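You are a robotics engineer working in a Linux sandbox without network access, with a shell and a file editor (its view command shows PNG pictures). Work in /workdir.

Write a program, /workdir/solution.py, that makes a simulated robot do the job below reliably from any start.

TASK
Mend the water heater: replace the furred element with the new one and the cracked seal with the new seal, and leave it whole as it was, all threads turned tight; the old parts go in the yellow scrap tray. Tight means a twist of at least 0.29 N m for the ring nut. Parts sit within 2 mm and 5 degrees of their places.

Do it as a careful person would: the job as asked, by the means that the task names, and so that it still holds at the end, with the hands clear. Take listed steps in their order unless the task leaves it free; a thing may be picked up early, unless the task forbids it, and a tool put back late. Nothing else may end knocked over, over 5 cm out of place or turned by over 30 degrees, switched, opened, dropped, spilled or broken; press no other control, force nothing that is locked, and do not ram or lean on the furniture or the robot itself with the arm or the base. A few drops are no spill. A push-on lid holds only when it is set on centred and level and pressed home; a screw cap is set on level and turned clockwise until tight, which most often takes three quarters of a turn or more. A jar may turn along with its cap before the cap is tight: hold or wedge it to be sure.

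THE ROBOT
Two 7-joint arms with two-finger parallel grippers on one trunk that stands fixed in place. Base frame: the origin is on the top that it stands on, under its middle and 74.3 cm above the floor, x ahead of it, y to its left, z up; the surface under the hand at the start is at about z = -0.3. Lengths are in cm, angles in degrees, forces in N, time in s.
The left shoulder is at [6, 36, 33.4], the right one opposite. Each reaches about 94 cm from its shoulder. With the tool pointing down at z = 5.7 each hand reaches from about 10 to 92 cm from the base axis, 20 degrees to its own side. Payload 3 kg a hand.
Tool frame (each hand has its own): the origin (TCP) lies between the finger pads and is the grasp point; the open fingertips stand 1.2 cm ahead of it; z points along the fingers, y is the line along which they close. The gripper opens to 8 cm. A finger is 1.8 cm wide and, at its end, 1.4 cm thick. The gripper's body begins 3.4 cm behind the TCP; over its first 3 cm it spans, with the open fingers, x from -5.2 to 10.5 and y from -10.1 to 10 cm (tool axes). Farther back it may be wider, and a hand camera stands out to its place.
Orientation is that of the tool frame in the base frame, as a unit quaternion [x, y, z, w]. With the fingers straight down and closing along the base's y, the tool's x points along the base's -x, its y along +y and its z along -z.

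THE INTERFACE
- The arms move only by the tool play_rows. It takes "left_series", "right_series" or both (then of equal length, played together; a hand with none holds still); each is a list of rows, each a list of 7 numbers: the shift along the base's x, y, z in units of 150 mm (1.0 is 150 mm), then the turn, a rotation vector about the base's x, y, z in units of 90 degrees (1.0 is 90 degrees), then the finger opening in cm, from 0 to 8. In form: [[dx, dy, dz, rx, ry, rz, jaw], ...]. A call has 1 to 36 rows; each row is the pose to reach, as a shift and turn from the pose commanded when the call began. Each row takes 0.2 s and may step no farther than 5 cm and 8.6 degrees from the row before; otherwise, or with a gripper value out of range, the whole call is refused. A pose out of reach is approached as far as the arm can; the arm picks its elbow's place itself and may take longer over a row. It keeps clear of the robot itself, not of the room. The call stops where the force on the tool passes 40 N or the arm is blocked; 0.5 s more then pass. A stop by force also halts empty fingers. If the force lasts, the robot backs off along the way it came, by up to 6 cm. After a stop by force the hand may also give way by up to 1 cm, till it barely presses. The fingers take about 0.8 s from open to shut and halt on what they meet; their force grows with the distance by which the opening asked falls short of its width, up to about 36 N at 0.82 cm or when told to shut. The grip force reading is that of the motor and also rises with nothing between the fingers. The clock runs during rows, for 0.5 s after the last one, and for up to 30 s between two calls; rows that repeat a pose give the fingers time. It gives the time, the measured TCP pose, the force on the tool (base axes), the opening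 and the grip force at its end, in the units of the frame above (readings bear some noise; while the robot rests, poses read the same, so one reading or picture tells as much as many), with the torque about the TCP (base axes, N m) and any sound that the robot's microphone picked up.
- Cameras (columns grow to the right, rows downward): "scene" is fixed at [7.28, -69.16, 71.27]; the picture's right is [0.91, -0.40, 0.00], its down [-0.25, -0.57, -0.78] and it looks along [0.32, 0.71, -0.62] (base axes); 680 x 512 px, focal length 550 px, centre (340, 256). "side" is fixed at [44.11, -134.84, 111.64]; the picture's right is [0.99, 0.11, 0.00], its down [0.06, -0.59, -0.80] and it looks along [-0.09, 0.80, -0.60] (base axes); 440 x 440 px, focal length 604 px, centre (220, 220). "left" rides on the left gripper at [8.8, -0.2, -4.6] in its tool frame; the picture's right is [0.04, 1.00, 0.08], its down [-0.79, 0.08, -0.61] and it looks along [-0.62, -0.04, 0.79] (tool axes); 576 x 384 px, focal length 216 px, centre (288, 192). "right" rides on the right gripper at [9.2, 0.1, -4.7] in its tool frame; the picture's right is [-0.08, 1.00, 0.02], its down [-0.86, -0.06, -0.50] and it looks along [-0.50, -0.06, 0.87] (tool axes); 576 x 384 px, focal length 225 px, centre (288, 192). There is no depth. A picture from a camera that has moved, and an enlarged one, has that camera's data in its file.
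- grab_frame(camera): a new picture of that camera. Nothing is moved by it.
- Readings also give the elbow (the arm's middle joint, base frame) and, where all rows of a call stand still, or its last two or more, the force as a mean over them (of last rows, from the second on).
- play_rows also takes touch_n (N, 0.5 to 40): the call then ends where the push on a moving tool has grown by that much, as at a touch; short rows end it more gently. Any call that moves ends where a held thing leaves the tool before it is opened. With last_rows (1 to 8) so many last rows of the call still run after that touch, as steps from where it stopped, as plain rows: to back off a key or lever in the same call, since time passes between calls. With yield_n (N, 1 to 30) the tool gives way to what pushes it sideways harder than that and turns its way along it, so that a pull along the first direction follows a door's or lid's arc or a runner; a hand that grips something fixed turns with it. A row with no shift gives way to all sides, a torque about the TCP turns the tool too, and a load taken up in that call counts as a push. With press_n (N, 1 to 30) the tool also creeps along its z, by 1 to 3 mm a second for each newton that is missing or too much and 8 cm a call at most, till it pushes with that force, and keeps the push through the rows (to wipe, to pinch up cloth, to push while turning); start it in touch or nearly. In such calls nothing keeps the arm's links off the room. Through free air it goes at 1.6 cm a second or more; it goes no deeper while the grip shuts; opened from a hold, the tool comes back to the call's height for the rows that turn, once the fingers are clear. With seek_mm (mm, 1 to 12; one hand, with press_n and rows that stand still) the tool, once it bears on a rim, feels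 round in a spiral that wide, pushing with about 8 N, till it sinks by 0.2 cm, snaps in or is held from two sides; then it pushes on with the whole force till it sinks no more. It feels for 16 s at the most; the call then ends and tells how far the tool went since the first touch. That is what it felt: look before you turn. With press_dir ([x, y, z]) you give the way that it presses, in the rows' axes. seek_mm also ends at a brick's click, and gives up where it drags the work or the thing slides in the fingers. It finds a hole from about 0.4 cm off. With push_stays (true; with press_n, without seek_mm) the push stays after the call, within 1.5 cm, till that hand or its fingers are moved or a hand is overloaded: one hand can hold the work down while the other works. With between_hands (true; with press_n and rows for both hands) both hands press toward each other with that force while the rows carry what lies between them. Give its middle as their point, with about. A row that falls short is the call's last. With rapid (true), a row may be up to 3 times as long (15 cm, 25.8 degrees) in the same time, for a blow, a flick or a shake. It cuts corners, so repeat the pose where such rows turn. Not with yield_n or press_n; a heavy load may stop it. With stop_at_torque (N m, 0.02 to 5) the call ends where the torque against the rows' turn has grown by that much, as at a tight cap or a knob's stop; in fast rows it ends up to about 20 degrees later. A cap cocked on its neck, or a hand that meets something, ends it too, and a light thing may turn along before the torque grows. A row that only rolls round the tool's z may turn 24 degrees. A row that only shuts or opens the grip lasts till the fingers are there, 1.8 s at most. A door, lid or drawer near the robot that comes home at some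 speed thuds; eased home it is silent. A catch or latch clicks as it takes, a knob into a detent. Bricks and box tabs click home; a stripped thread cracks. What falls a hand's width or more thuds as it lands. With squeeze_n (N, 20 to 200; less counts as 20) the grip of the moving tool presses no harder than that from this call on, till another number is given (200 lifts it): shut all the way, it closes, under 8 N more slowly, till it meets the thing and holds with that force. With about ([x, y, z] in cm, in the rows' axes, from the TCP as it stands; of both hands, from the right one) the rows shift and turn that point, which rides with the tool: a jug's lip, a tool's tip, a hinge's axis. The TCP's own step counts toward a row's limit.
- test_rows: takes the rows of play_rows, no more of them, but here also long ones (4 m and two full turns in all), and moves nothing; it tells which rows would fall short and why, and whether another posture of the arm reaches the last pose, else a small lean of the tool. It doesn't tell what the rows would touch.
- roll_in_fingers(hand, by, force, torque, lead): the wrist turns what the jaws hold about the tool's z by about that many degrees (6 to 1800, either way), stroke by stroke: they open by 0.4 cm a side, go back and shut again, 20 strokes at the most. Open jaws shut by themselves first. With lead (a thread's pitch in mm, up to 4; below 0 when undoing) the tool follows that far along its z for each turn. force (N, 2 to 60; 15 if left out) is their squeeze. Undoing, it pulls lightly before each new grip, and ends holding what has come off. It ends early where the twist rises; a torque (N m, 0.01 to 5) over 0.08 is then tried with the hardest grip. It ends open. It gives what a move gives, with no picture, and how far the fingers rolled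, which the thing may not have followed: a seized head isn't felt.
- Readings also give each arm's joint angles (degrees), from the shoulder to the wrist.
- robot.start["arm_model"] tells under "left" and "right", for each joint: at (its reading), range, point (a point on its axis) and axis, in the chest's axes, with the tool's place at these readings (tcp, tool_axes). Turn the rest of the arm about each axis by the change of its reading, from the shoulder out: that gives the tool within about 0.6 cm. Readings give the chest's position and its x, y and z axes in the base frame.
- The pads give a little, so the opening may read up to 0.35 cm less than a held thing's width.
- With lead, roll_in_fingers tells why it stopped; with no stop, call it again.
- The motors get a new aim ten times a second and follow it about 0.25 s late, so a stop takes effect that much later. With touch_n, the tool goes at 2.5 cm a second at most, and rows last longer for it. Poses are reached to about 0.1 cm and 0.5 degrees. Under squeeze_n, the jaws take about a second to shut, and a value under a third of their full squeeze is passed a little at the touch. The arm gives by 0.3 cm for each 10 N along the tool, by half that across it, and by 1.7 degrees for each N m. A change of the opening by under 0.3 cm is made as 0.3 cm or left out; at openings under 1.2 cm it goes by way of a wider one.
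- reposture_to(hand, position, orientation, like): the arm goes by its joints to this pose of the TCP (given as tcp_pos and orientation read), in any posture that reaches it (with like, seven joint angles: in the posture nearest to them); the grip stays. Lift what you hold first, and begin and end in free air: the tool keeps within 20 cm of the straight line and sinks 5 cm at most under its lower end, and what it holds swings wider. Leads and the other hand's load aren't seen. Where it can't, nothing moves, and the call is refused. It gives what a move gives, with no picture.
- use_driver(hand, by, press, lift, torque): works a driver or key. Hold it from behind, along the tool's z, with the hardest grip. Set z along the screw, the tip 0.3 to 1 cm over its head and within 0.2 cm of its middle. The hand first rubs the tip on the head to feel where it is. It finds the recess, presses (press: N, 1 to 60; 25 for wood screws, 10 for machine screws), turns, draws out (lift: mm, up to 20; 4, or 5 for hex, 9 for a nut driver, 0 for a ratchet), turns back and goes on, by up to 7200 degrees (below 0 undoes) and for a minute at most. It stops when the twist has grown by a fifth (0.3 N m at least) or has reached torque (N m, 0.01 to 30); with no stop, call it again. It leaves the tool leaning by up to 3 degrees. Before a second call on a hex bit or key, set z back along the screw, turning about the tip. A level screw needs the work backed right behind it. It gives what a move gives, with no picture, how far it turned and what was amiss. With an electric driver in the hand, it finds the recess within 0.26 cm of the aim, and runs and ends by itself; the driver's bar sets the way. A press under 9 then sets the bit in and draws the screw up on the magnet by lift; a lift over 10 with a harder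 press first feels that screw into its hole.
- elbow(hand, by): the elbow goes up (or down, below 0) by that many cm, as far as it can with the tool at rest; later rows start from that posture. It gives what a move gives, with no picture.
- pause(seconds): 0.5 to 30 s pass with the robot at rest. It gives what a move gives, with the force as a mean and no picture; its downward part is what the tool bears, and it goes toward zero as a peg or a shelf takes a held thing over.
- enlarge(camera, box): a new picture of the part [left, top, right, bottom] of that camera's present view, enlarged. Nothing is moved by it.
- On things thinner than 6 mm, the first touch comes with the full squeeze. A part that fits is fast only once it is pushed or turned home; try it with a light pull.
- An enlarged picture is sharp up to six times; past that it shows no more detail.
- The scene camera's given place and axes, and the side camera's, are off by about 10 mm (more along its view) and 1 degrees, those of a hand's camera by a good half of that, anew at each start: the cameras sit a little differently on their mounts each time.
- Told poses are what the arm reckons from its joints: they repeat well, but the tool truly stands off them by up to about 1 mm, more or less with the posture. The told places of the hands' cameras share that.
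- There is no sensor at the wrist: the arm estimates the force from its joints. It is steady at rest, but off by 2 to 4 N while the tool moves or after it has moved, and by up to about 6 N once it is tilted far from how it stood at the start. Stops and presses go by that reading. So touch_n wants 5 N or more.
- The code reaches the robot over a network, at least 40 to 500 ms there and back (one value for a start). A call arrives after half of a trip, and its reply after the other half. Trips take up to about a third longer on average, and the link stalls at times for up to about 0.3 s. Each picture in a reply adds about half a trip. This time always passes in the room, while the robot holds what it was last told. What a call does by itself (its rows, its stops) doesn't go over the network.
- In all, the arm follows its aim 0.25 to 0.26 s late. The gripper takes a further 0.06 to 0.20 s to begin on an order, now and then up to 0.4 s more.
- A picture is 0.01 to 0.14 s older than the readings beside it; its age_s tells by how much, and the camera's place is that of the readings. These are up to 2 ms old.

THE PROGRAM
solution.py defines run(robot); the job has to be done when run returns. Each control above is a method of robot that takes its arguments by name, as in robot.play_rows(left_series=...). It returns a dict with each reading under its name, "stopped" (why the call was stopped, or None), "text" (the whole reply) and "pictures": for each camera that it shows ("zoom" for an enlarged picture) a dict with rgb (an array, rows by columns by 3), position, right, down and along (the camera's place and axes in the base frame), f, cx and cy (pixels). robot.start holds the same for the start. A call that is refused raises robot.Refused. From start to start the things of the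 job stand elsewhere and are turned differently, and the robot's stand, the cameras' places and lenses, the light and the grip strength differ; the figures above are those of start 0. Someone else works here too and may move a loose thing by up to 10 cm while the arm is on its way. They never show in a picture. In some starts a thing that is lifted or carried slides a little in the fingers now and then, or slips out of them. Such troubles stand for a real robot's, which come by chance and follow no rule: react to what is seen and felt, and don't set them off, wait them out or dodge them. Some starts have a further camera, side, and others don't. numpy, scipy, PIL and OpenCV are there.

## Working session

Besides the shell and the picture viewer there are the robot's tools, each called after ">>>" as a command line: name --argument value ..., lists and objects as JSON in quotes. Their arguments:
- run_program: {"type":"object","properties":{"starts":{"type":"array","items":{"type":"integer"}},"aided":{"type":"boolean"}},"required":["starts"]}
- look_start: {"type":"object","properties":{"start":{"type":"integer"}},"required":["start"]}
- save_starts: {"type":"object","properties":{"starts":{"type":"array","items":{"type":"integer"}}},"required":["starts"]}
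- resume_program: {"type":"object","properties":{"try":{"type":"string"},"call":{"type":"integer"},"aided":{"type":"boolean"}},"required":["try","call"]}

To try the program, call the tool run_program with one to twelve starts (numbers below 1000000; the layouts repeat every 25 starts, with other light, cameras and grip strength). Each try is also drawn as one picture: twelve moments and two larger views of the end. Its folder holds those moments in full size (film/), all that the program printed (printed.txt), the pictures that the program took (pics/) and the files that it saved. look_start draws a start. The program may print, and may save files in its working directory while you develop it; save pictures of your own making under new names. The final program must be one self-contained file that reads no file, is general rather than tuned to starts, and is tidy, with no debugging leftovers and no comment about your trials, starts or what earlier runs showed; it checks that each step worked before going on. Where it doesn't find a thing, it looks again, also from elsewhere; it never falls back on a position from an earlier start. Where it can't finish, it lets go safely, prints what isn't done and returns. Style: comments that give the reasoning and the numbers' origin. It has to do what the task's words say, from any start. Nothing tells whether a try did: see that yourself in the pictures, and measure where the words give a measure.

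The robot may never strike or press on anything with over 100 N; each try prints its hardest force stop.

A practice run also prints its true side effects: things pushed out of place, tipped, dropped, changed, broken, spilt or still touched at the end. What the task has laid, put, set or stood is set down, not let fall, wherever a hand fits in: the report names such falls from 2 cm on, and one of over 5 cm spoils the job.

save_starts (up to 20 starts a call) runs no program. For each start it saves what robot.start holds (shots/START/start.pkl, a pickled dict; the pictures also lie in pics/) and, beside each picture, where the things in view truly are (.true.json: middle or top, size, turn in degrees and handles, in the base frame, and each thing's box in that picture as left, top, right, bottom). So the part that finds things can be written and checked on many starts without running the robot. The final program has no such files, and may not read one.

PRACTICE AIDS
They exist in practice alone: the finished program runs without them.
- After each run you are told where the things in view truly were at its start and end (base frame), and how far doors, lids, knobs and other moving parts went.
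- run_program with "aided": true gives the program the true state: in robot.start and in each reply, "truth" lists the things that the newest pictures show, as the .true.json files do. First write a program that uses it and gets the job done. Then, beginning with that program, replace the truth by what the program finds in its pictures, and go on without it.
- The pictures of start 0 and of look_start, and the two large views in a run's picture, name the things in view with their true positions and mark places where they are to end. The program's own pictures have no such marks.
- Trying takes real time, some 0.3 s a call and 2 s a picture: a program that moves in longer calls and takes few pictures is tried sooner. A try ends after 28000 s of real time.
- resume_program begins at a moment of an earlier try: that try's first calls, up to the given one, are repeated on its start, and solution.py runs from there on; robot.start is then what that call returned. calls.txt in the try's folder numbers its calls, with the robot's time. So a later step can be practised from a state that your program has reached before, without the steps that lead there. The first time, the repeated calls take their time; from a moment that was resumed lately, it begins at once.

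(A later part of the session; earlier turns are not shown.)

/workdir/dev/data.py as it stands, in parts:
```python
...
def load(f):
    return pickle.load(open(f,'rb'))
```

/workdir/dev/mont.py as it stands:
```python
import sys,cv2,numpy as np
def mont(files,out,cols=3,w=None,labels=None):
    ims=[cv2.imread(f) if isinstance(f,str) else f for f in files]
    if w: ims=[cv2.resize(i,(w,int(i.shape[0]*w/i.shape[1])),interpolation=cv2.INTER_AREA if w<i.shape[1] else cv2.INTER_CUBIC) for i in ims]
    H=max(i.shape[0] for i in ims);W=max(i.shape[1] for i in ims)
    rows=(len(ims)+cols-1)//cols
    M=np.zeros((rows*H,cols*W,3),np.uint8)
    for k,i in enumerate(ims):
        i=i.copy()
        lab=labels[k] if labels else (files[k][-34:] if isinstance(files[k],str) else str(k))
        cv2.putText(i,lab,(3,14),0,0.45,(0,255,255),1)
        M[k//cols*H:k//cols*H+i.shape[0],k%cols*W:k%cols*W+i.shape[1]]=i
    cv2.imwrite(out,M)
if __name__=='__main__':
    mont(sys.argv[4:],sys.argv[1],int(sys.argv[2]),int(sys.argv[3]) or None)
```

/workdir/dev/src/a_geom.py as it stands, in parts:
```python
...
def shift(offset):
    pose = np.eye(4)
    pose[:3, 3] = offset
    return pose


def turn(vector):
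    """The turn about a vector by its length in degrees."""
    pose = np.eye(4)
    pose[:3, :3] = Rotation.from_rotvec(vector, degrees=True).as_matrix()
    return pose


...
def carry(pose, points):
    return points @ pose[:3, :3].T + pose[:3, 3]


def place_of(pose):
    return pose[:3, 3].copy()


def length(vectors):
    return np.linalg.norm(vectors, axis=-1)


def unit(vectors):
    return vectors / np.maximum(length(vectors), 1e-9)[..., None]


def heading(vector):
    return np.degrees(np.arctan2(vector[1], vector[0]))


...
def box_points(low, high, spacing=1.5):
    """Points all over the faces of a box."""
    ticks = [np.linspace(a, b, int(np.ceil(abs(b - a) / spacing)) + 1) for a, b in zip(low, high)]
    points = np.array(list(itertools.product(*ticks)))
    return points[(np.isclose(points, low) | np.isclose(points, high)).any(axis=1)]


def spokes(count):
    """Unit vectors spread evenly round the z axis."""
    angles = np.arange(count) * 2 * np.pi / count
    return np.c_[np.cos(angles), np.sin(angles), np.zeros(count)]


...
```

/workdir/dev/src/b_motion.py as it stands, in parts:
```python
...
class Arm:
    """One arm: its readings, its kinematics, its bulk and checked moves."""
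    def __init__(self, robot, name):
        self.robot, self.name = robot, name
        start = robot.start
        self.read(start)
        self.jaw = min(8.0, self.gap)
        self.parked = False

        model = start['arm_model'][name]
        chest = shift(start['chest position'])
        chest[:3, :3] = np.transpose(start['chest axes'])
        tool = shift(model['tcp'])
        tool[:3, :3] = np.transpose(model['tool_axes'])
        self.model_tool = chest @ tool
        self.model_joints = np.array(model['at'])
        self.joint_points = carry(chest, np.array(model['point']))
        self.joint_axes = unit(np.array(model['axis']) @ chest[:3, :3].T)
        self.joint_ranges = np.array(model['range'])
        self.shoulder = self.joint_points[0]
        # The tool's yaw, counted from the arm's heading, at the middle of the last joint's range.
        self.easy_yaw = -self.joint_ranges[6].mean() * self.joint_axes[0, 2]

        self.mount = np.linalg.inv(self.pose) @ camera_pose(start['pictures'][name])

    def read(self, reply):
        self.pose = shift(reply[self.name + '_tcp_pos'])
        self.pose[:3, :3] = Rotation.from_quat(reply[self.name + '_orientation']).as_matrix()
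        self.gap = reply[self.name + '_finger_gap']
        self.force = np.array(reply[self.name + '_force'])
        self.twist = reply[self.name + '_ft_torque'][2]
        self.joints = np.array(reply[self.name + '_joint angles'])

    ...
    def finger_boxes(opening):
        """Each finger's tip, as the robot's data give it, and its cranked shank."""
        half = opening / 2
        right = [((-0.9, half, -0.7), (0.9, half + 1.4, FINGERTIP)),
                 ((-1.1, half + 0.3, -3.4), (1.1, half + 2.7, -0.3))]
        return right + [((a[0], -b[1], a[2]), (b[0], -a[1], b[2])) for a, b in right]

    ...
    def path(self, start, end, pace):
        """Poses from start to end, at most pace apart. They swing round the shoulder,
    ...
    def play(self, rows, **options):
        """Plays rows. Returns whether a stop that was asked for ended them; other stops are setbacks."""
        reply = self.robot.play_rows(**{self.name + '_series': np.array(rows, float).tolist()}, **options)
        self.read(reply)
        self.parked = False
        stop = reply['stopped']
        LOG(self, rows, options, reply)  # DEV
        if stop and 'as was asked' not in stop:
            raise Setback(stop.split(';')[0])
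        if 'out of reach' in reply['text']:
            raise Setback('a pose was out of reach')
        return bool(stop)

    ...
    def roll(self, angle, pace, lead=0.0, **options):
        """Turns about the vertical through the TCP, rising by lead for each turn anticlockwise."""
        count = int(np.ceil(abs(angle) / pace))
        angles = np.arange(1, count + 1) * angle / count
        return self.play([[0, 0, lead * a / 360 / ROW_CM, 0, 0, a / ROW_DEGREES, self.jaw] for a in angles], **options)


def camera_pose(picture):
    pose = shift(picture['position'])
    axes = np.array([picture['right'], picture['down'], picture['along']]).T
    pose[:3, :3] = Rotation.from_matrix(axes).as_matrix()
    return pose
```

View /tmp/m.png

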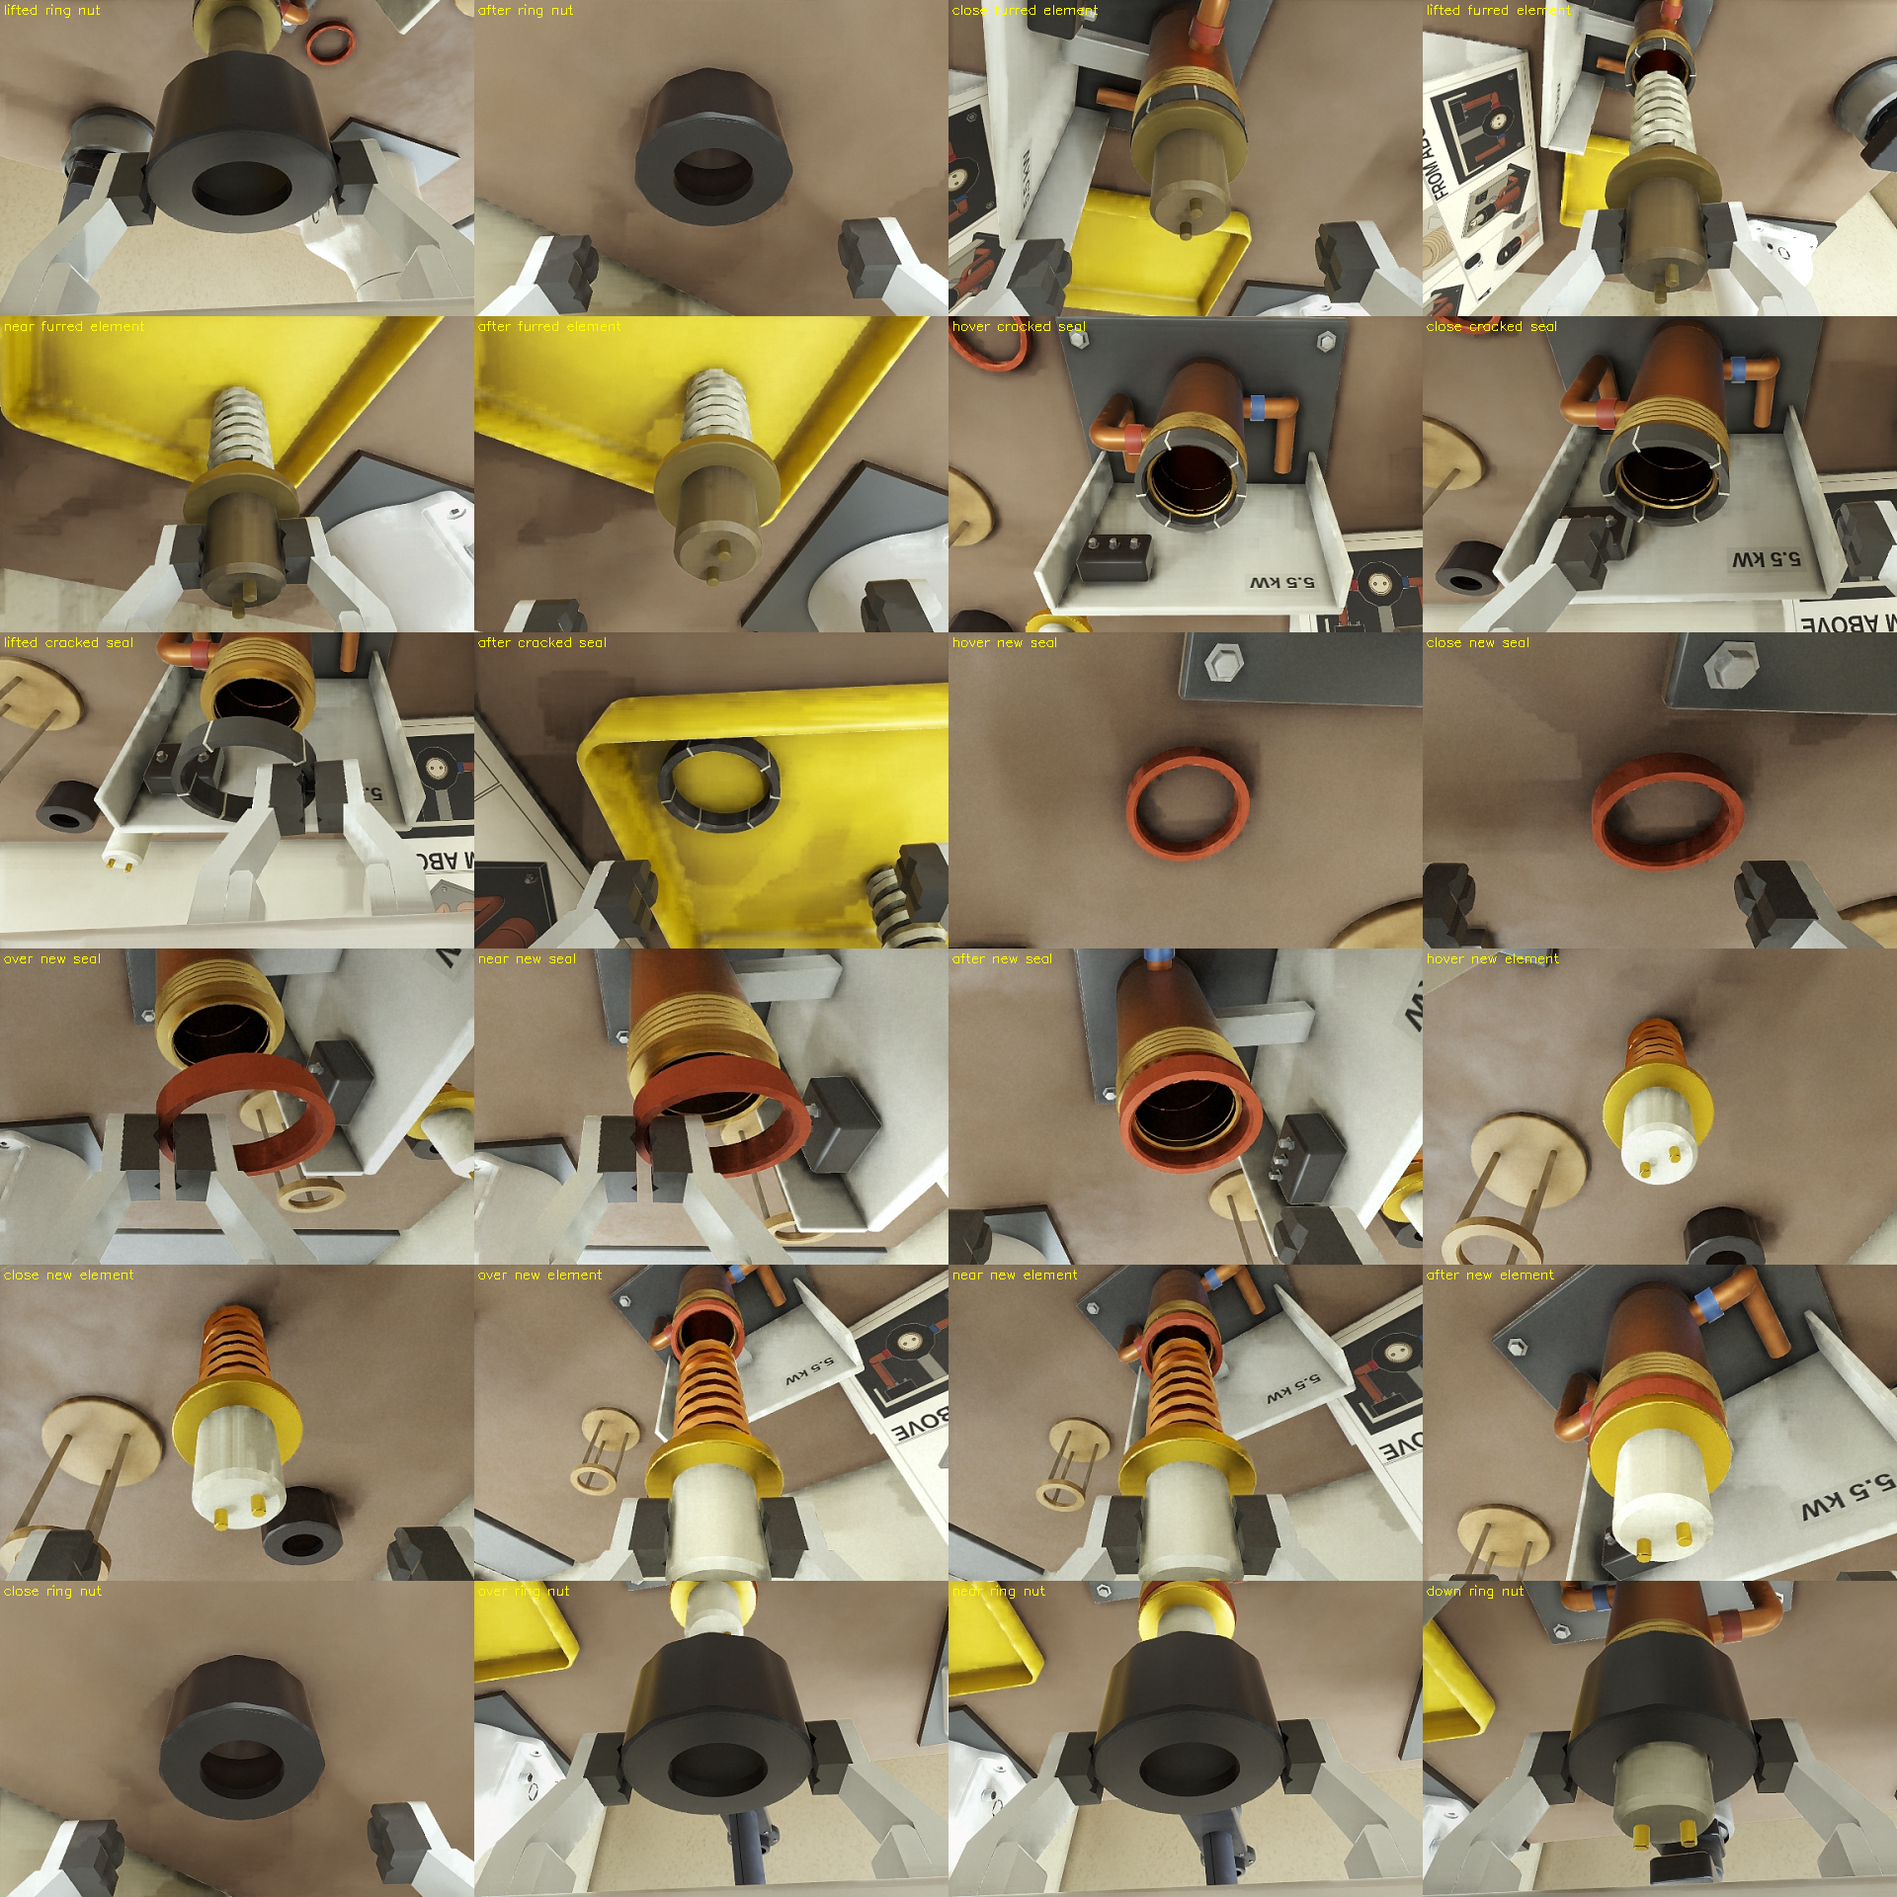

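```bash
cd /workdir && cat > dev/src/c_vision.py <<'EOF'


# ----------------------------------------------------------------------------
# Seeing. Colours change too much from bench to bench to rely on, so things are
# found and measured by laying the edges of their shapes over the pictures.
# ----------------------------------------------------------------------------

SHARP, ROUGH = 0.02, 0.08  # how far a real edge strays from its model: turned, or faceted or wound


class Lathe:
    """A body of revolution. Each corner of its section is (radius, height, rim, side):
    the tolerances of the rim there and of the side up to the next corner, 0 if unused."""

    CELL = 0.04  # the grain of the section's bitmap, which tells what the body hides

    def __init__(self, corners, offset=(0, 0, 0)):
        self.corners, self.offset = np.array(corners, float), np.array(offset, float)
        cells = np.round(self.corners[:, :2] / self.CELL).astype(np.int32) + (0, 1)
        self.section = np.zeros(cells.max(axis=0)[::-1] + 2, np.uint8)
        cv2.fillPoly(self.section, [cells], 1)

    def raised(self, height):
        return Lathe(self.corners, self.offset + height * Z)

    def edges(self, eye, spacing):
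        """Rows of point, tangent and tolerance along the rims and the two skylines."""
        eye = eye - self.offset
        rows = []
        for (radius, height, rim, side), (radius2, height2, _, _) in zip(self.corners, np.roll(self.corners, -1, 0)):
            if rim:
                out = spokes(max(8, int(2 * np.pi * radius / spacing)))
                rows.append(np.c_[out * radius + height * Z, np.cross(Z, out), np.full(len(out), rim)])
            if side:
                # The line of sight grazes the side where the side's normal is square to it.
                slope = (radius2 - radius) / (height2 - height)
                cosine = (radius + slope * (eye[2] - height)) / max(length(eye[:2]), 1e-6)
                for sign in (-1, 1) if abs(cosine) < 1 else ():
                    out = turn((heading(eye) + sign * np.degrees(np.arccos(cosine))) * Z)[:3, 0]
                    rows.append(straight_edge(out * radius + height * Z, out * radius2 + height2 * Z, spacing, side))
        return np.concatenate(rows) + np.r_[self.offset, 0, 0, 0, 0]

    def hides(self, eye, points):
        steps = np.geomspace(0.25, 14, 32)[:, None, None]
        along = points - self.offset + steps * unit(eye - points)
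        rows, columns = self.section.shape
        row = np.clip(np.round(along[..., 2] / self.CELL).astype(int) + 1, 0, rows - 1)
        # Two cells further out, so that a skyline is not hidden by the side it grazes.
        column = np.clip(np.round(length(along[..., :2]) / self.CELL).astype(int), 0, columns - 1)
        return (self.section[row, column] & self.section[row, np.minimum(column + 2, columns - 1)]).any(axis=0)


def straight_edge(start, end, spacing, tolerance):
    start, end = np.array(start, float), np.array(end, float)
    count = max(1, round(length(end - start) / spacing))
    shares = (np.arange(count)[:, None] + 0.5) / count
    return np.c_[start + shares * (end - start), np.tile(np.r_[unit(end - start), tolerance], (count, 1))]


class Shape:
    """What a thing shows of itself: turned bodies, chains of straight edges, and blocks that hide some."""

    def __init__(self, lathes=(), chains=(), blocks=(), spacing=0.3, tolerance=2 * SHARP):
        self.lathes, self.blocks, self.spacing = lathes, blocks, spacing
        self.lines = [straight_edge(a, b, 2 * spacing, tolerance) for chain in chains for a, b in zip(chain, chain[1:])]

    def outline(self, eye):
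        """Points, tangents and tolerances of the edges in sight of an eye, all in the shape's own frame."""
        rows = np.concatenate(self.lines + [lathe.edges(eye, self.spacing) for lathe in self.lathes])
        for lathe in self.lathes:
            rows = rows[~lathe.hides(eye, rows[:, :3])]
        for block in self.blocks:
            rows = rows[~block.hides(eye, rows[:, :3], -0.1)]
        rows = rows[length(np.cross(rows[:, 3:6], unit(eye - rows[:, :3]))) > 0.3]  # not seen end on
        return rows[:, :3], rows[:, 3:6], rows[:, 6]


class View:
    """A picture of a hand's camera. Its pose follows what is learnt about the camera's seat."""

    def __init__(self, arm, picture):
        self.arm, self.told, self.gap = arm, camera_pose(picture), arm.gap
        self.focal = picture['f']
        self.centre = np.array([picture['cx'], picture['cy']]) - 0.5  # to array indices
        self.image = cv2.GaussianBlur(np.float32(picture['rgb']), (0, 0), 0.9)
        self.fields = {}
        self.free = np.zeros(self.image.shape[:2], np.uint8)
        self.free[3:-3, 3:-3] = 1
        to_camera = np.linalg.inv(arm.mount @ arm.camera_error)
        for box in arm.finger_boxes(arm.gap) + [((-2.2, -10.3, -4.5), (2.2, 10.3, -3.4))]:
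            corners = self.pixels(carry(to_camera, box_points(*box, spacing=99)))
            cv2.fillConvexPoly(self.free, cv2.convexHull(np.int32(corners)), 0)

    @property
    def pose(self):
        return self.told @ self.arm.camera_error

    def pixels(self, points):
        """The picture's column and row for points in the camera's frame."""
        return self.centre + self.focal * points[..., :2] / np.maximum(points[..., 2:], 0.5)

    def at(self, layer, pixels):
        height, width = self.free.shape
        return layer[np.clip(pixels[..., 1] + 0.5, 0, height - 1).astype(np.intp),
                     np.clip(pixels[..., 0] + 0.5, 0, width - 1).astype(np.intp)]

    def edge_field(self, slack):
        """For each pixel, how surely an edge runs within slack pixels (the modulus, under 1)
        and which way (half the argument). Clutter averages out to nothing in it."""
        level = max(0, round(2 * np.log2(max(slack, 0.1))) + 1)
        if level not in self.fields:
            slope = (cv2.Sobel(self.image, cv2.CV_32F, 1, 0) + 1j * cv2.Sobel(self.image, cv2.CV_32F, 0, 1)) / 8
            field = (slope ** 2).sum(axis=2)
            field = field / (np.abs(field) + FAINT_SLOPE ** 2) * self.free
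            if level:
                spread = 2 ** (level / 2 - 1)
                field = cv2.GaussianBlur(field.real, (0, 0), spread) + 1j * cv2.GaussianBlur(field.imag, (0, 0), spread)
                field *= np.hypot(1, spread / 1.8)  # an edge is a ridge about 1.8 px wide; keep its height
                field /= np.maximum(1, np.abs(field))
            self.fields[level] = field.astype(np.complex64)
        return self.fields[level]

    def trace(self, shape, to_camera):
        """A shape's outline: own points, the same in the camera's frame, normals in the picture, tolerances."""
        own, tangents, tolerances = shape.outline(place_of(np.linalg.inv(to_camera)))
        points = carry(to_camera, own)
        along = unit(self.pixels(carry(to_camera, own + 0.05 * tangents)) - self.pixels(points))
        return own, points, along[:, ::-1] * (1, -1), tolerances

    def nearest_edges(self, pixels, normals, reach):
        """Looks along each normal, up to reach pixels: the offset of the likeliest edge and its strength."""
        steps = np.linspace(-1, 1, 33)
        tangents = normals[:, ::-1] * (1, -1)
        profile = 0
        for aside in (-2, 0, 2):
            spots = (pixels + aside * tangents)[:, None] + (reach[:, None] * steps)[..., None] * normals[:, None]
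            profile = profile + cv2.remap(self.image, np.float32(spots), None, cv2.INTER_CUBIC,
                                          borderMode=cv2.BORDER_REPLICATE) / 3
        slope = length(profile[:, 4:] - profile[:, :-4]) / (reach[:, None] / 4)
        left, middle, right = slope[:, :-2], slope[:, 1:-1], slope[:, 2:]
        strength = middle ** 2 / (middle ** 2 + FAINT_SLOPE ** 2) * ((middle > left) & (middle >= right))
        best = np.arange(len(pixels)), np.argmax(strength * middle ** 0.3 * np.exp(-1.5 * steps[3:-3] ** 2), axis=1)
        crest = (right - left)[best] / np.maximum(2 * (2 * middle - left - right)[best], 1e-6)
        return (steps[3:-3][best[1]] + np.clip(crest, -0.5, 0.5) / 16) * reach, strength[best]


FAINT_SLOPE = 4.0  # grey levels a pixel; grain and the mottling of the bench stay below it


def match(shape, pose, views, offsets, slack):
    """How well the shape's edges lie on each view's, from 0 to 1, for each offset of the pose."""
    scores = []
    for view in views:
        from_base = np.linalg.inv(view.pose)
        _, points, normals, _ = view.trace(shape, from_base @ pose)
        stride = len(points) // 150 + 1
        points, normals = points[::stride], normals[::stride]
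        pixels = view.pixels(np.float32(points) + np.float32(offsets @ from_base[:3, :3].T)[:, None])
        field = view.edge_field(slack * view.focal / max(points[:, 2].mean(), 3))
        agreement = (view.at(field, pixels) @ np.complex64((normals @ (1, -1j)) ** 2)).real
        scores.append(agreement / np.maximum(view.at(view.free, pixels).sum(axis=1), 0.6 * len(points)))
    return np.array(scores)


def sweep(shape, poses, views, reach, step):
    """Slides each pose over a level square. Returns (score, pose) at each one's best place, best first."""
    ticks = np.arange(-round(reach / step), round(reach / step) + 1) * step
    offsets = np.array([(x, y, 0) for x in ticks for y in ticks])
    found = []
    for pose in poses:
        scores = np.sort(match(shape, pose, views, offsets, step), axis=0)
        scores = scores[len(views) // 3:].mean(axis=0)  # one view in three may be blocked
        found.append((scores.max(), shift(offsets[scores.argmax()]) @ pose))
    return sorted(found, key=lambda entry: -entry[0])


def fit(shape, views, to_cameras, spreads, reaches):
    """Adjusts numbers, each expected within its spread of zero, till the outline lies on the edges.

    to_cameras(numbers) gives the shape's pose in each view's camera frame. Edges are sought anew
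    within each of the reaches. Returns the numbers and the share of the outline that found its edge.
    """
    spreads = np.array(spreads, float)
    numbers = np.zeros(len(spreads))
    for reach in reaches:
        sights = []
        for view, to_camera in zip(views, to_cameras(numbers)):
            own, points, normals, tolerances = view.trace(shape, to_camera)
            seen = view.at(view.free, view.pixels(points)) > 0
            if seen.sum() < 8:
                return numbers, 0.0
            pixels, normals, grain = view.pixels(points[seen]), normals[seen], points[seen, 2] / view.focal
            tolerances = np.hypot(tolerances[seen], 0.5 * grain)
            offsets, strengths = view.nearest_edges(pixels, normals, np.maximum((reach + tolerances) / grain, 3))
            sights.append((own[seen], pixels + offsets[:, None] * normals, normals * grain[:, None],
                           strengths, tolerances))
        strengths, tolerances = (np.concatenate([sight[k] for sight in sights]) for k in (3, 4))

        def misses(trial):
            return np.concatenate([((view.pixels(carry(to_camera, own)) - edge) * normal).sum(axis=1) for
                                   view, to_camera, (own, edge, normal, _, _) in zip(views, to_cameras(trial), sights)])

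        miss = misses(numbers)
        rates = np.array([misses(numbers + 0.01 * step) - miss for step in np.diag(spreads)]).T / 0.01
        scale = np.hypot(tolerances, reach / 4)
        change = np.zeros(len(spreads))
        for _ in range(4):
            # Stray edges fade out; neighbouring points err alike, so about eight count as one.
            weights = strengths / scale ** 2 / (1 + ((miss + rates @ change) / scale) ** 2) / 8
            change = np.linalg.solve(rates.T * weights @ rates + np.eye(len(spreads)),
                                     -rates.T * weights @ miss - numbers / spreads)
        numbers = numbers + change * spreads
    return numbers, float(np.mean((np.abs(misses(numbers)) < 2 * tolerances) & (strengths > 0.35)))


def nudged(pose, numbers, pivot=0.0):
    """The pose shifted by numbers[:3] and turned by numbers[3:6] about a point on its own axis."""
    middle = carry(pose, pivot * Z)
    return shift(middle + numbers[:3]) @ turn(numbers[3:6]) @ shift(-middle) @ pose
EOF
python3 - <<'EOF'
p='/workdir/dev/src/b_motion.py'; s=open(p).read()
s=s.replace("camera_pose(start['pictures'][name])\n","camera_pose(start['pictures'][name])\n        self.camera_error = np.eye(4)  # the camera's true pose in its told frame, once calibrated\n")
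s=s.replace("if stop and 'as was asked' not in stop:","if stop and 'asked' not in stop:")
open(p,'w').write(s)
EOF
cat > dev/lab.py <<'EOF'
import sys, pickle, glob, time, json, os
sys.path.insert(0,'/workdir/dev')
from mont import mont
for f in ('a_geom','dev_head','b_motion','c_vision'): exec(open(f'/workdir/dev/src/{f}.py').read())
if os.path.exists('/workdir/dev/src/d_things.py'): exec(open('/workdir/dev/src/d_things.py').read())
np.set_printoptions(precision=2, suppress=True, linewidth=200)
def fake_arm(name, mount):
    a=Arm.__new__(Arm); a.name=name; a.mount=mount; a.camera_error=np.eye(4); a.gap=8; return a
def old_runs(): return sorted(glob.glob('/workdir/runs/02[12]_start*/data.pkl')) + sorted(glob.glob('/workdir/runs/020_start*/data.pkl'))
def load_views(f):
    d=pickle.load(open(f,'rb')); arms={}; out=[]
    for x in (d['D'] if isinstance(d,dict) else d):
        if 'tool' not in x:
            x['tool']=shift(x['p']); x['tool'][:3,:3]=Rotation.from_quat(x['q']).as_matrix(); x['gap']=8; x['T']=d['T']
        if x['hand'] not in arms: arms[x['hand']]=fake_arm(x['hand'], np.linalg.inv(x['tool'])@camera_pose(x['pic']))
        x['arm']=arms[x['hand']]; out.append(x)
    return out, arms
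def view_of(x):
    x['arm'].gap=x['gap']; v=View(x['arm'],x['pic']); v.rgb=x['pic']['rgb']; return v
def true_heater(T):
    table=T['new seal']['foot_top_z'][0]
    if 'element stand' in T and 'foot_top_z' in T['element stand']: table=T['element stand']['foot_top_z'][0]
    elif 'leaflet' in T and 'foot_top_z' in T['leaflet']: table=T['leaflet']['foot_top_z'][0]
    s=(T['furred element']['foot_top_z'][1]-table)/16.35; t=T['ring nut']
    return shift(t['centre'][:2]+[table])@turn((T['furred element']['yaw']+90)*Z), s
def grown(s): return np.diag(np.r_[np.ones(3)*s,1])
def draw(v, items, zoom=1, mask=False):
    im=cv2.resize(v.rgb[:,:,::-1],None,fx=zoom,fy=zoom,interpolation=cv2.INTER_CUBIC)
    if mask: cv2.drawContours(im,[c*zoom for c in cv2.findContours(v.free,cv2.RETR_LIST,cv2.CHAIN_APPROX_SIMPLE)[0]],-1,(255,0,255),1)
    for k,(shape,pose) in enumerate(items):
        own,pts,n,tol=v.trace(shape,np.linalg.inv(v.pose)@pose)
        for p in v.pixels(pts): cv2.circle(im,tuple(np.int32(np.clip(((p+.5)*zoom-.5)*16,-9e4,9e4))),18,[(0,255,0),(255,128,0),(0,0,255),(255,0,255),(255,255,0),(0,255,255)][k%6],-1,cv2.LINE_AA,4)
    return im
EOF
cat > /tmp/t1.py <<'EOF'
exec(open('/workdir/dev/lab.py').read())
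S,R=SHARP,ROUGH
NUTL=Lathe([(2.5,0,0,0),(2.92,0,R,R),(2.92,3.1,R,0),(2.8,3.17,0,0),(1.55,3.17,S,0),(1.55,2.6,0,0),(2.5,2.6,0,0)])
HEAD=Lathe([(0,8.45,0,0),(1.38,8.45,0,S),(1.38,10.95,S,0),(1.2,11.2,S,0),(0,11.2,0,0)])
TANK=Lathe([(0,.85,0,0),(2.3,.85,0,2*S),(2.3,9.5,0,0),(0,9.5,0,0)])
H=Shape([NUTL.raised(10.3),HEAD.raised(4.37),TANK],[[(7,-7.9,.85),(-7.3,-7.9,.85),(-7.3,7.9,.85),(7,7.9,.85)],[(2.7,-6.7,12.5),(6.1,-6.7,12.5),(6.1,6.7,12.5),(2.7,6.7,12.5)]])
H0=Shape(H.lathes)
D,arms=load_views(old_runs()[1]); P,s=true_heater(D[0]['T']); print(s)
V=[view_of(x) for x in D if x['tag'] in('heater','nut') and x['hand']=='right']
def cams(n): 
    E=shift(n[:3])@turn(n[3:6]); return [np.linalg.inv(v.told@E)@shift(n[6:9])@P@grown(s) for v in V]
t=time.time(); n,q=fit(H0,V,cams,[.5]*3+[.5]*3+[.05]*3,[.8,.8,.6,.5,.4,.3,.2,.1,.1]); print(n,q,time.time()-t)
arms['right'].camera_error=shift(n[:3])@turn(n[3:6])
V=[view_of(x) for x in D if x['tag'] in('heater','nut') and x['hand']=='right']
mont([draw(V[k],[(H,shift(n[6:9])@P@grown(s))],2,True) for k in (0,2,3,7)],'/tmp/m.png',2,900)
EOF
python3 /tmp/t1.py
```

```text
1.0152905198776758Traceback (most recent call last):
  File "/tmp/t1.py", line 12, in <module>
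    t=time.time(); n,q=fit(H0,V,cams,[.5]*3+[.5]*3+[.05]*3,[.8,.8,.6,.5,.4,.3,.2,.1,.1]); print(n,q,time.time()-t)
                       ~~~^^^^^^^^^^^^^^^^^^^^^^^^^^^^^^^^^^^^^^^^^^^^^^^^^^^^^^^^^^^^^^
  File "<string>", line 188, in fit
  File "<string>", line 125, in trace
  File "<string>", line 69, in outline
  File "<string>", line 41, in edges
ValueError: need at least one array to concatenate
```

View /tmp/m.png

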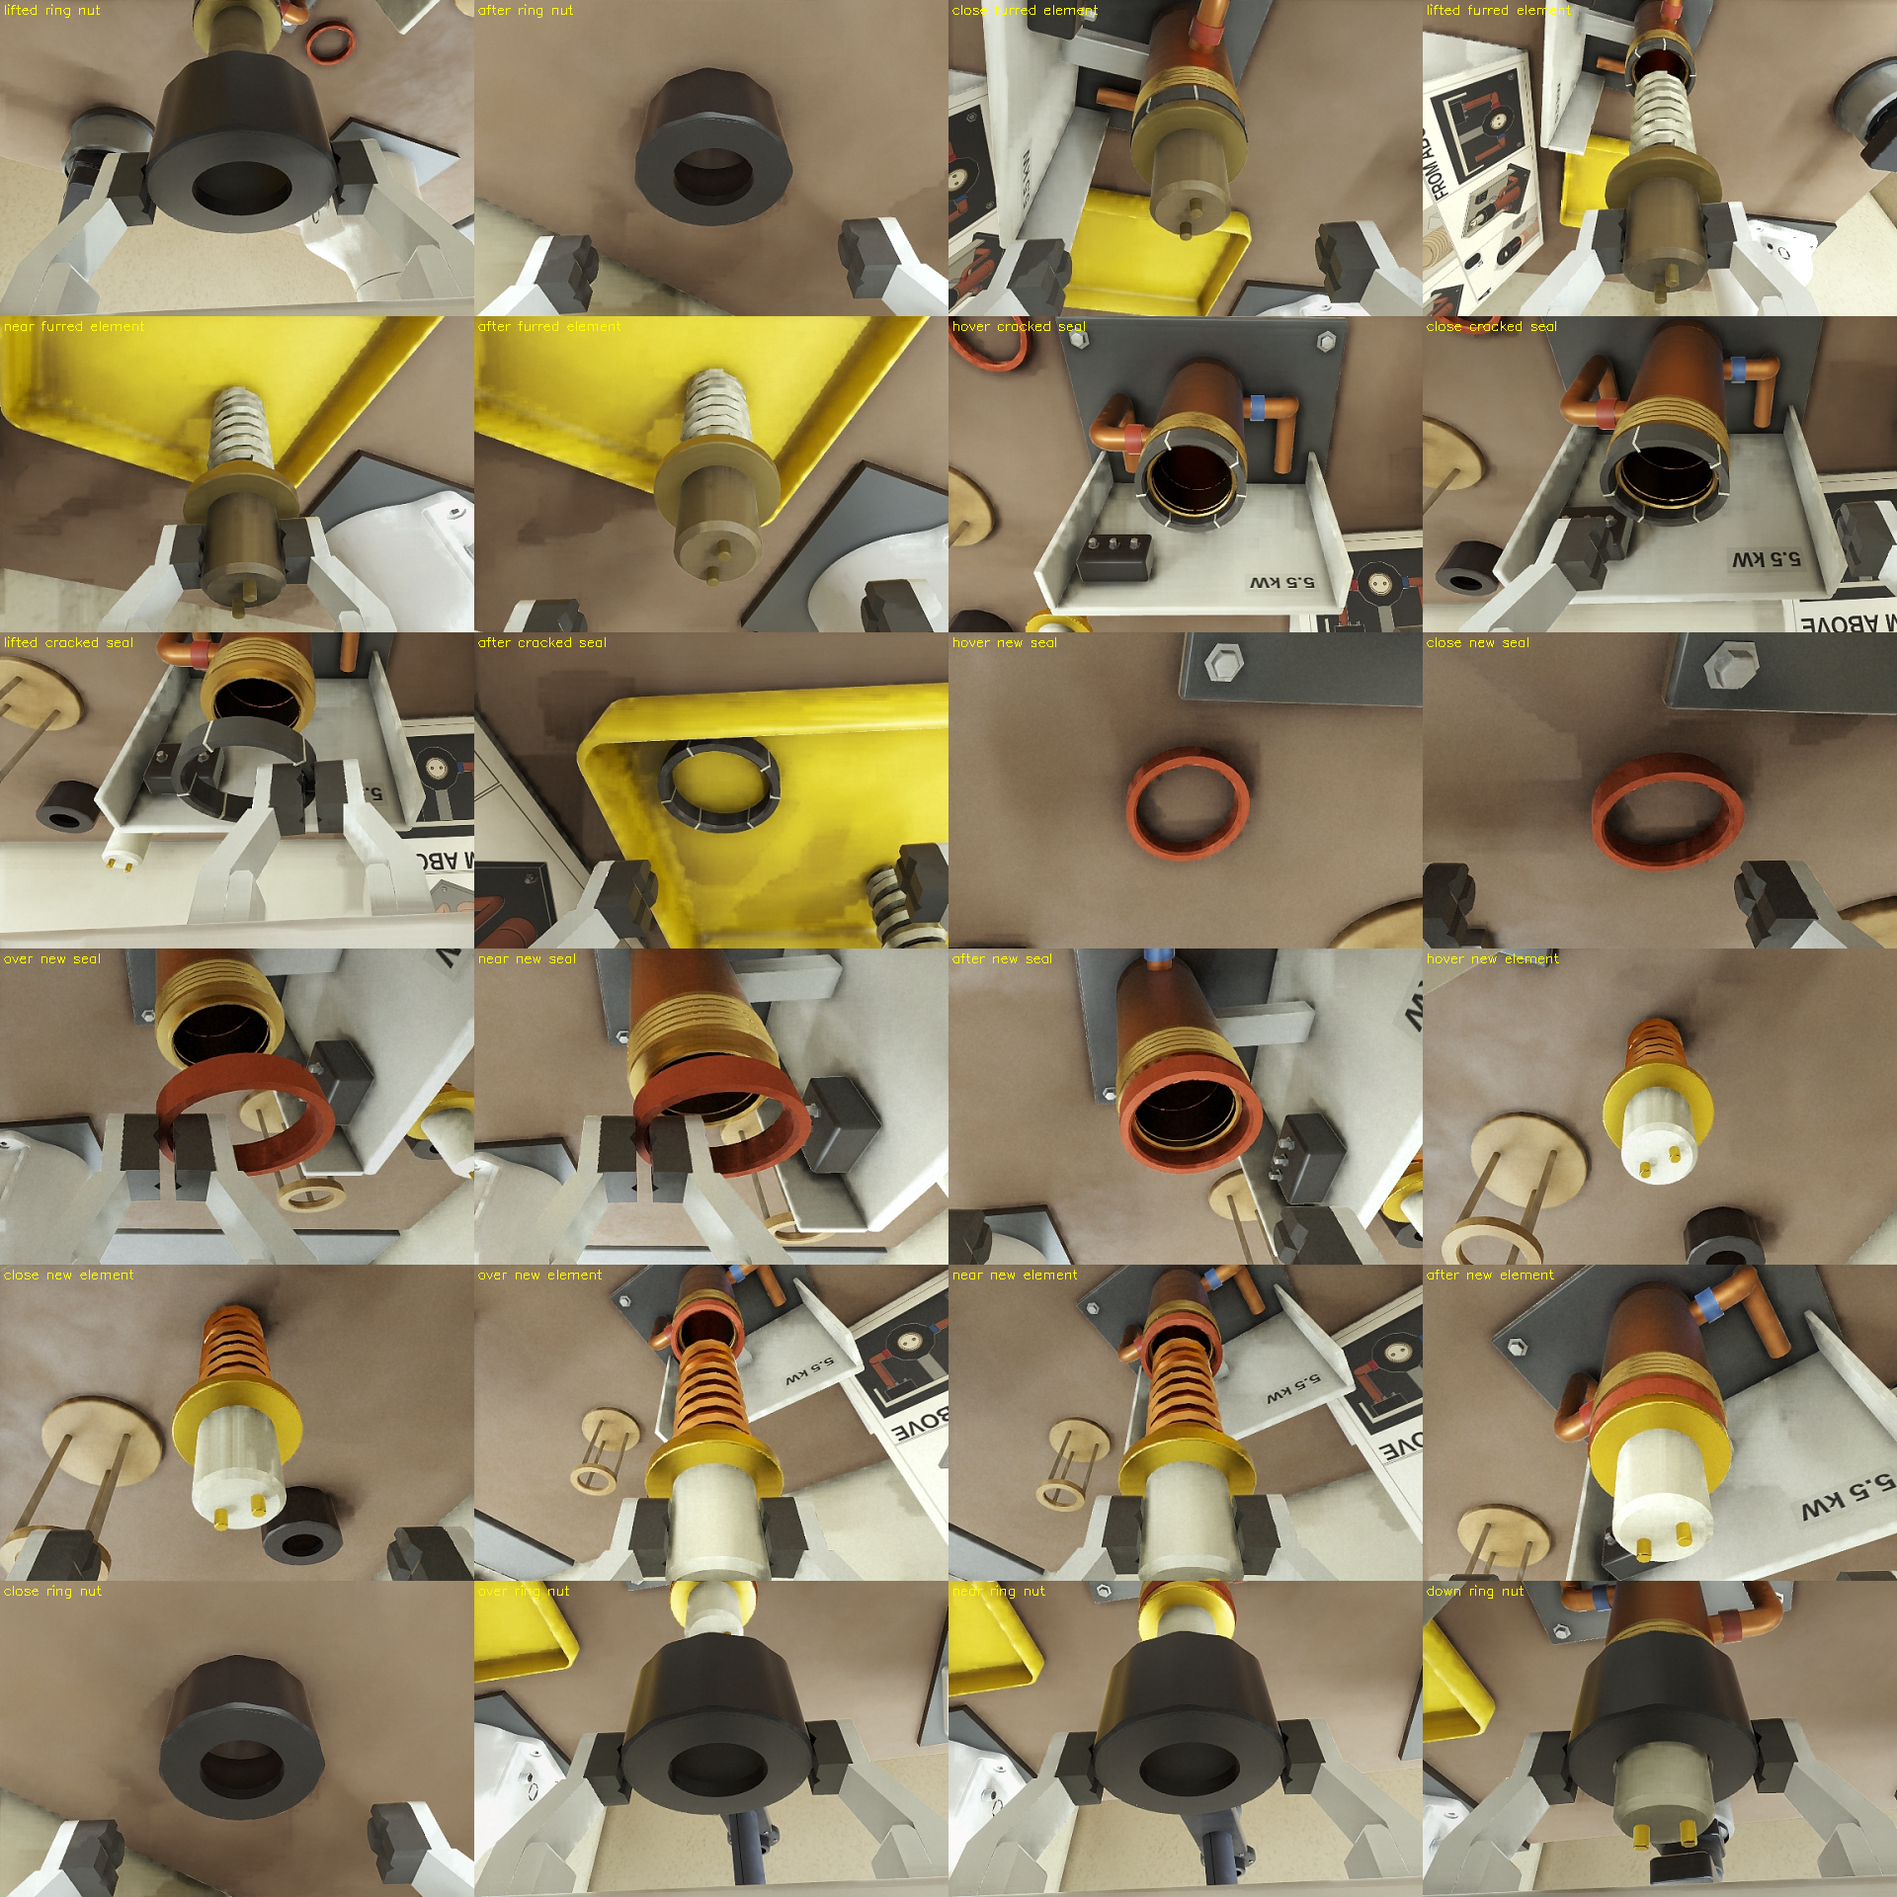

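```bash
cd /workdir && sed -i 's/^        rows = \[\]$/        rows = [np.zeros((0, 7))]/' dev/src/c_vision.py && rm -f /tmp/m.png && python3 /tmp/t1.py
```

```text
1.0152905198776758
[-0.3   0.12  0.01 -1.54 -0.22 -0.11 -0.02 -0.    0.03] 0.8935064935064935 0.22912144660949707
```

View /tmp/m.png

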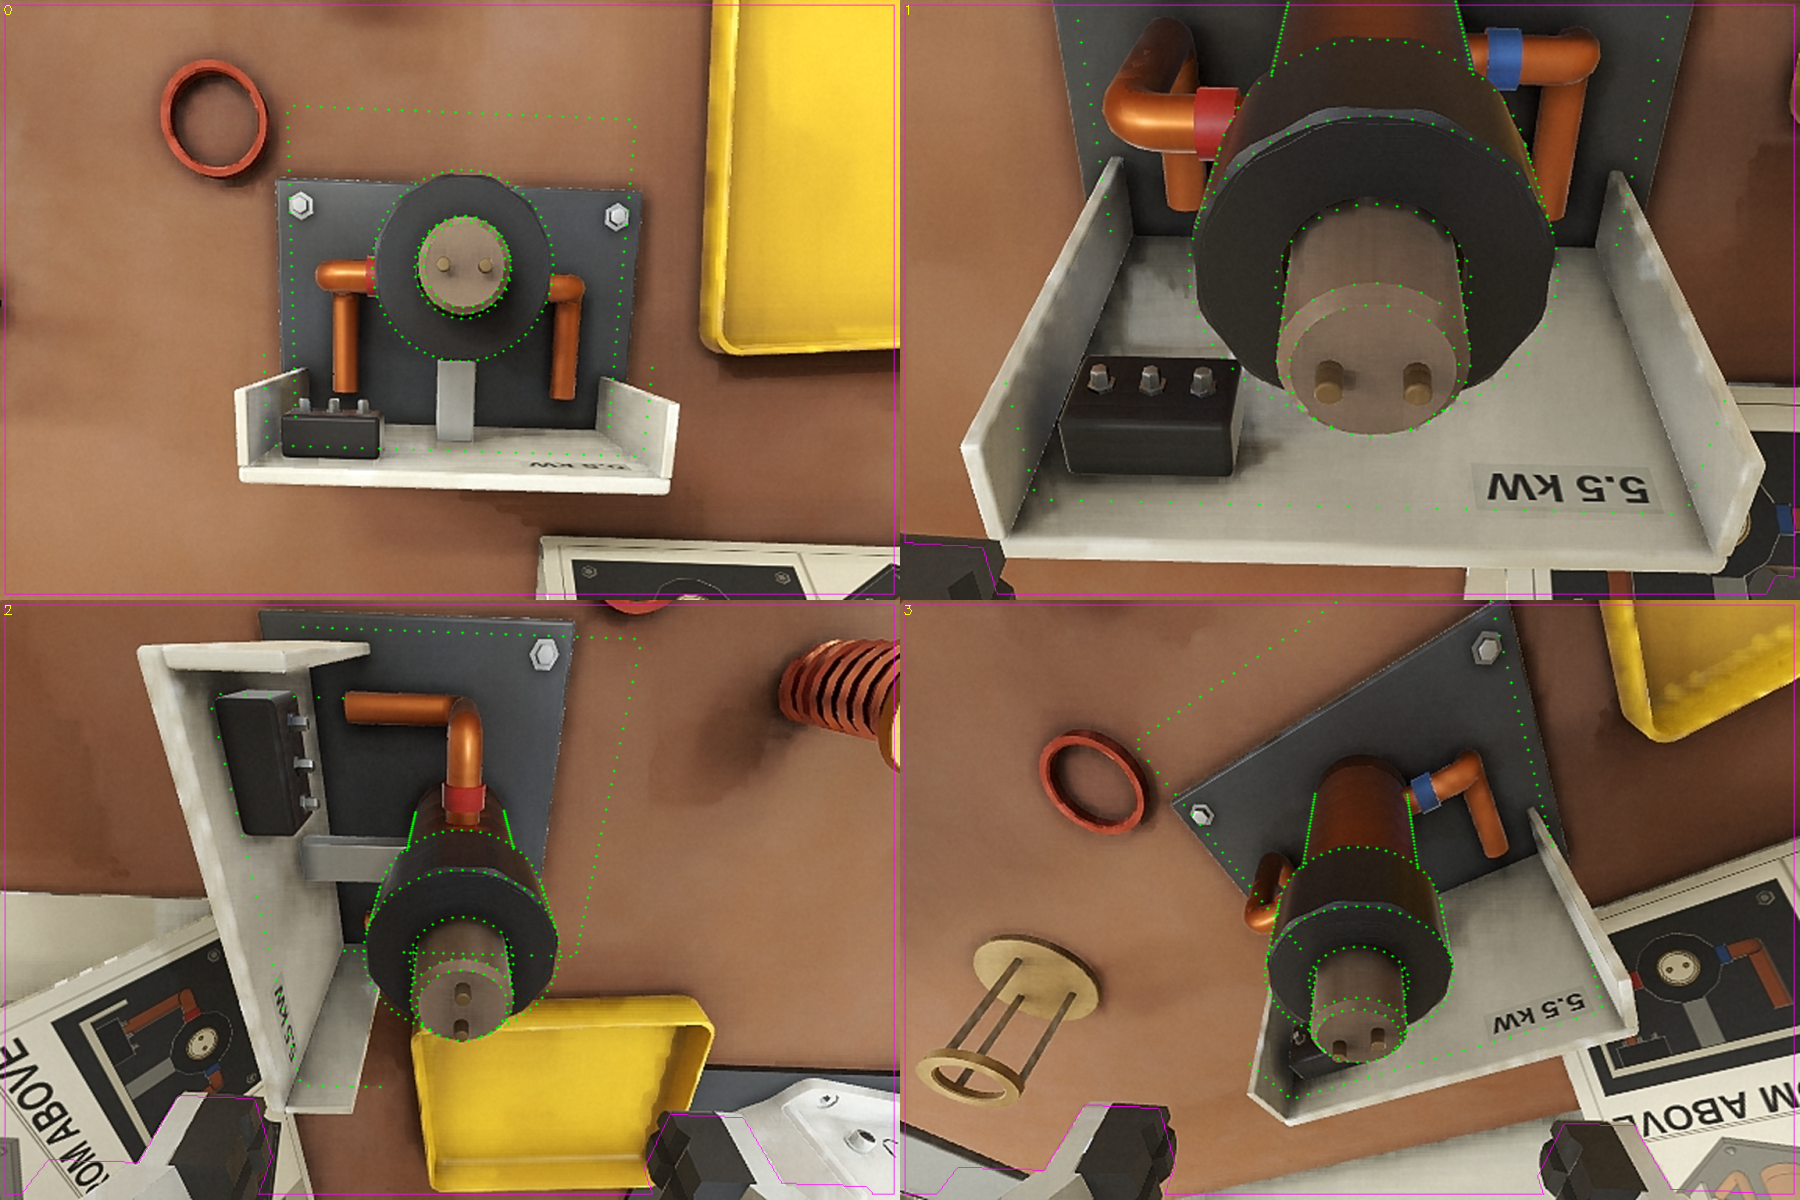

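```bash
cd /workdir && sed -i '$d' /tmp/t1.py && cat >> /tmp/t1.py <<'EOF'
W=shift(n[6:9])@P@grown(s)
def tri(*obs):
    A=np.zeros((3,3));b=np.zeros(3)
    for u,v in obs:
        k=int(u//900)+2*int(v//600); vw=V[(0,2,3,7)[k]]; px=np.array([u%900,v%600])/1.5625-.5
        M=np.linalg.inv(W)@vw.pose; d=unit(M[:3,:3]@np.r_[(px-vw.centre)/vw.focal,1]); Q=np.eye(3)-np.outer(d,d); A+=Q; b+=Q@M[:3,3]
    return np.linalg.solve(A,b)
print('plate',tri((277,179),(575,620),(1171,801)))
print('back-',tri((238,480),(137,646),(1287,1124),(1003,556)),'back+',tri((668,495),(1639,1033),(1728,570)))
print('wing-',tri((235,391),(287,642),(1249,1098),(962,447)),'wing+',tri((680,403),(1631,972),(1765,462)),'inner',tri((246,391),(287,668)))
print('bolt',tri((301,206),(544,655),(1200,815)),tri((616,217),(1487,648)))
EOF
python3 /tmp/t1.py
```

```text
1.0152905198776758
[-0.3   0.12  0.01 -1.54 -0.22 -0.11 -0.02 -0.    0.03] 0.8935064935064935 0.2243187427520752
plate [-4.39 -8.5   0.58]
back- [ 7.24 -7.59 12.99] back+ [ 7.35  7.67 12.93]
wing- [ 4.11 -7.62 13.1 ] wing+ [ 4.14  7.7  12.82] inner [ 4.16 -7.29 12.72]
bolt [-3.23 -7.32  1.15] [-3.2   7.4   0.59]
```

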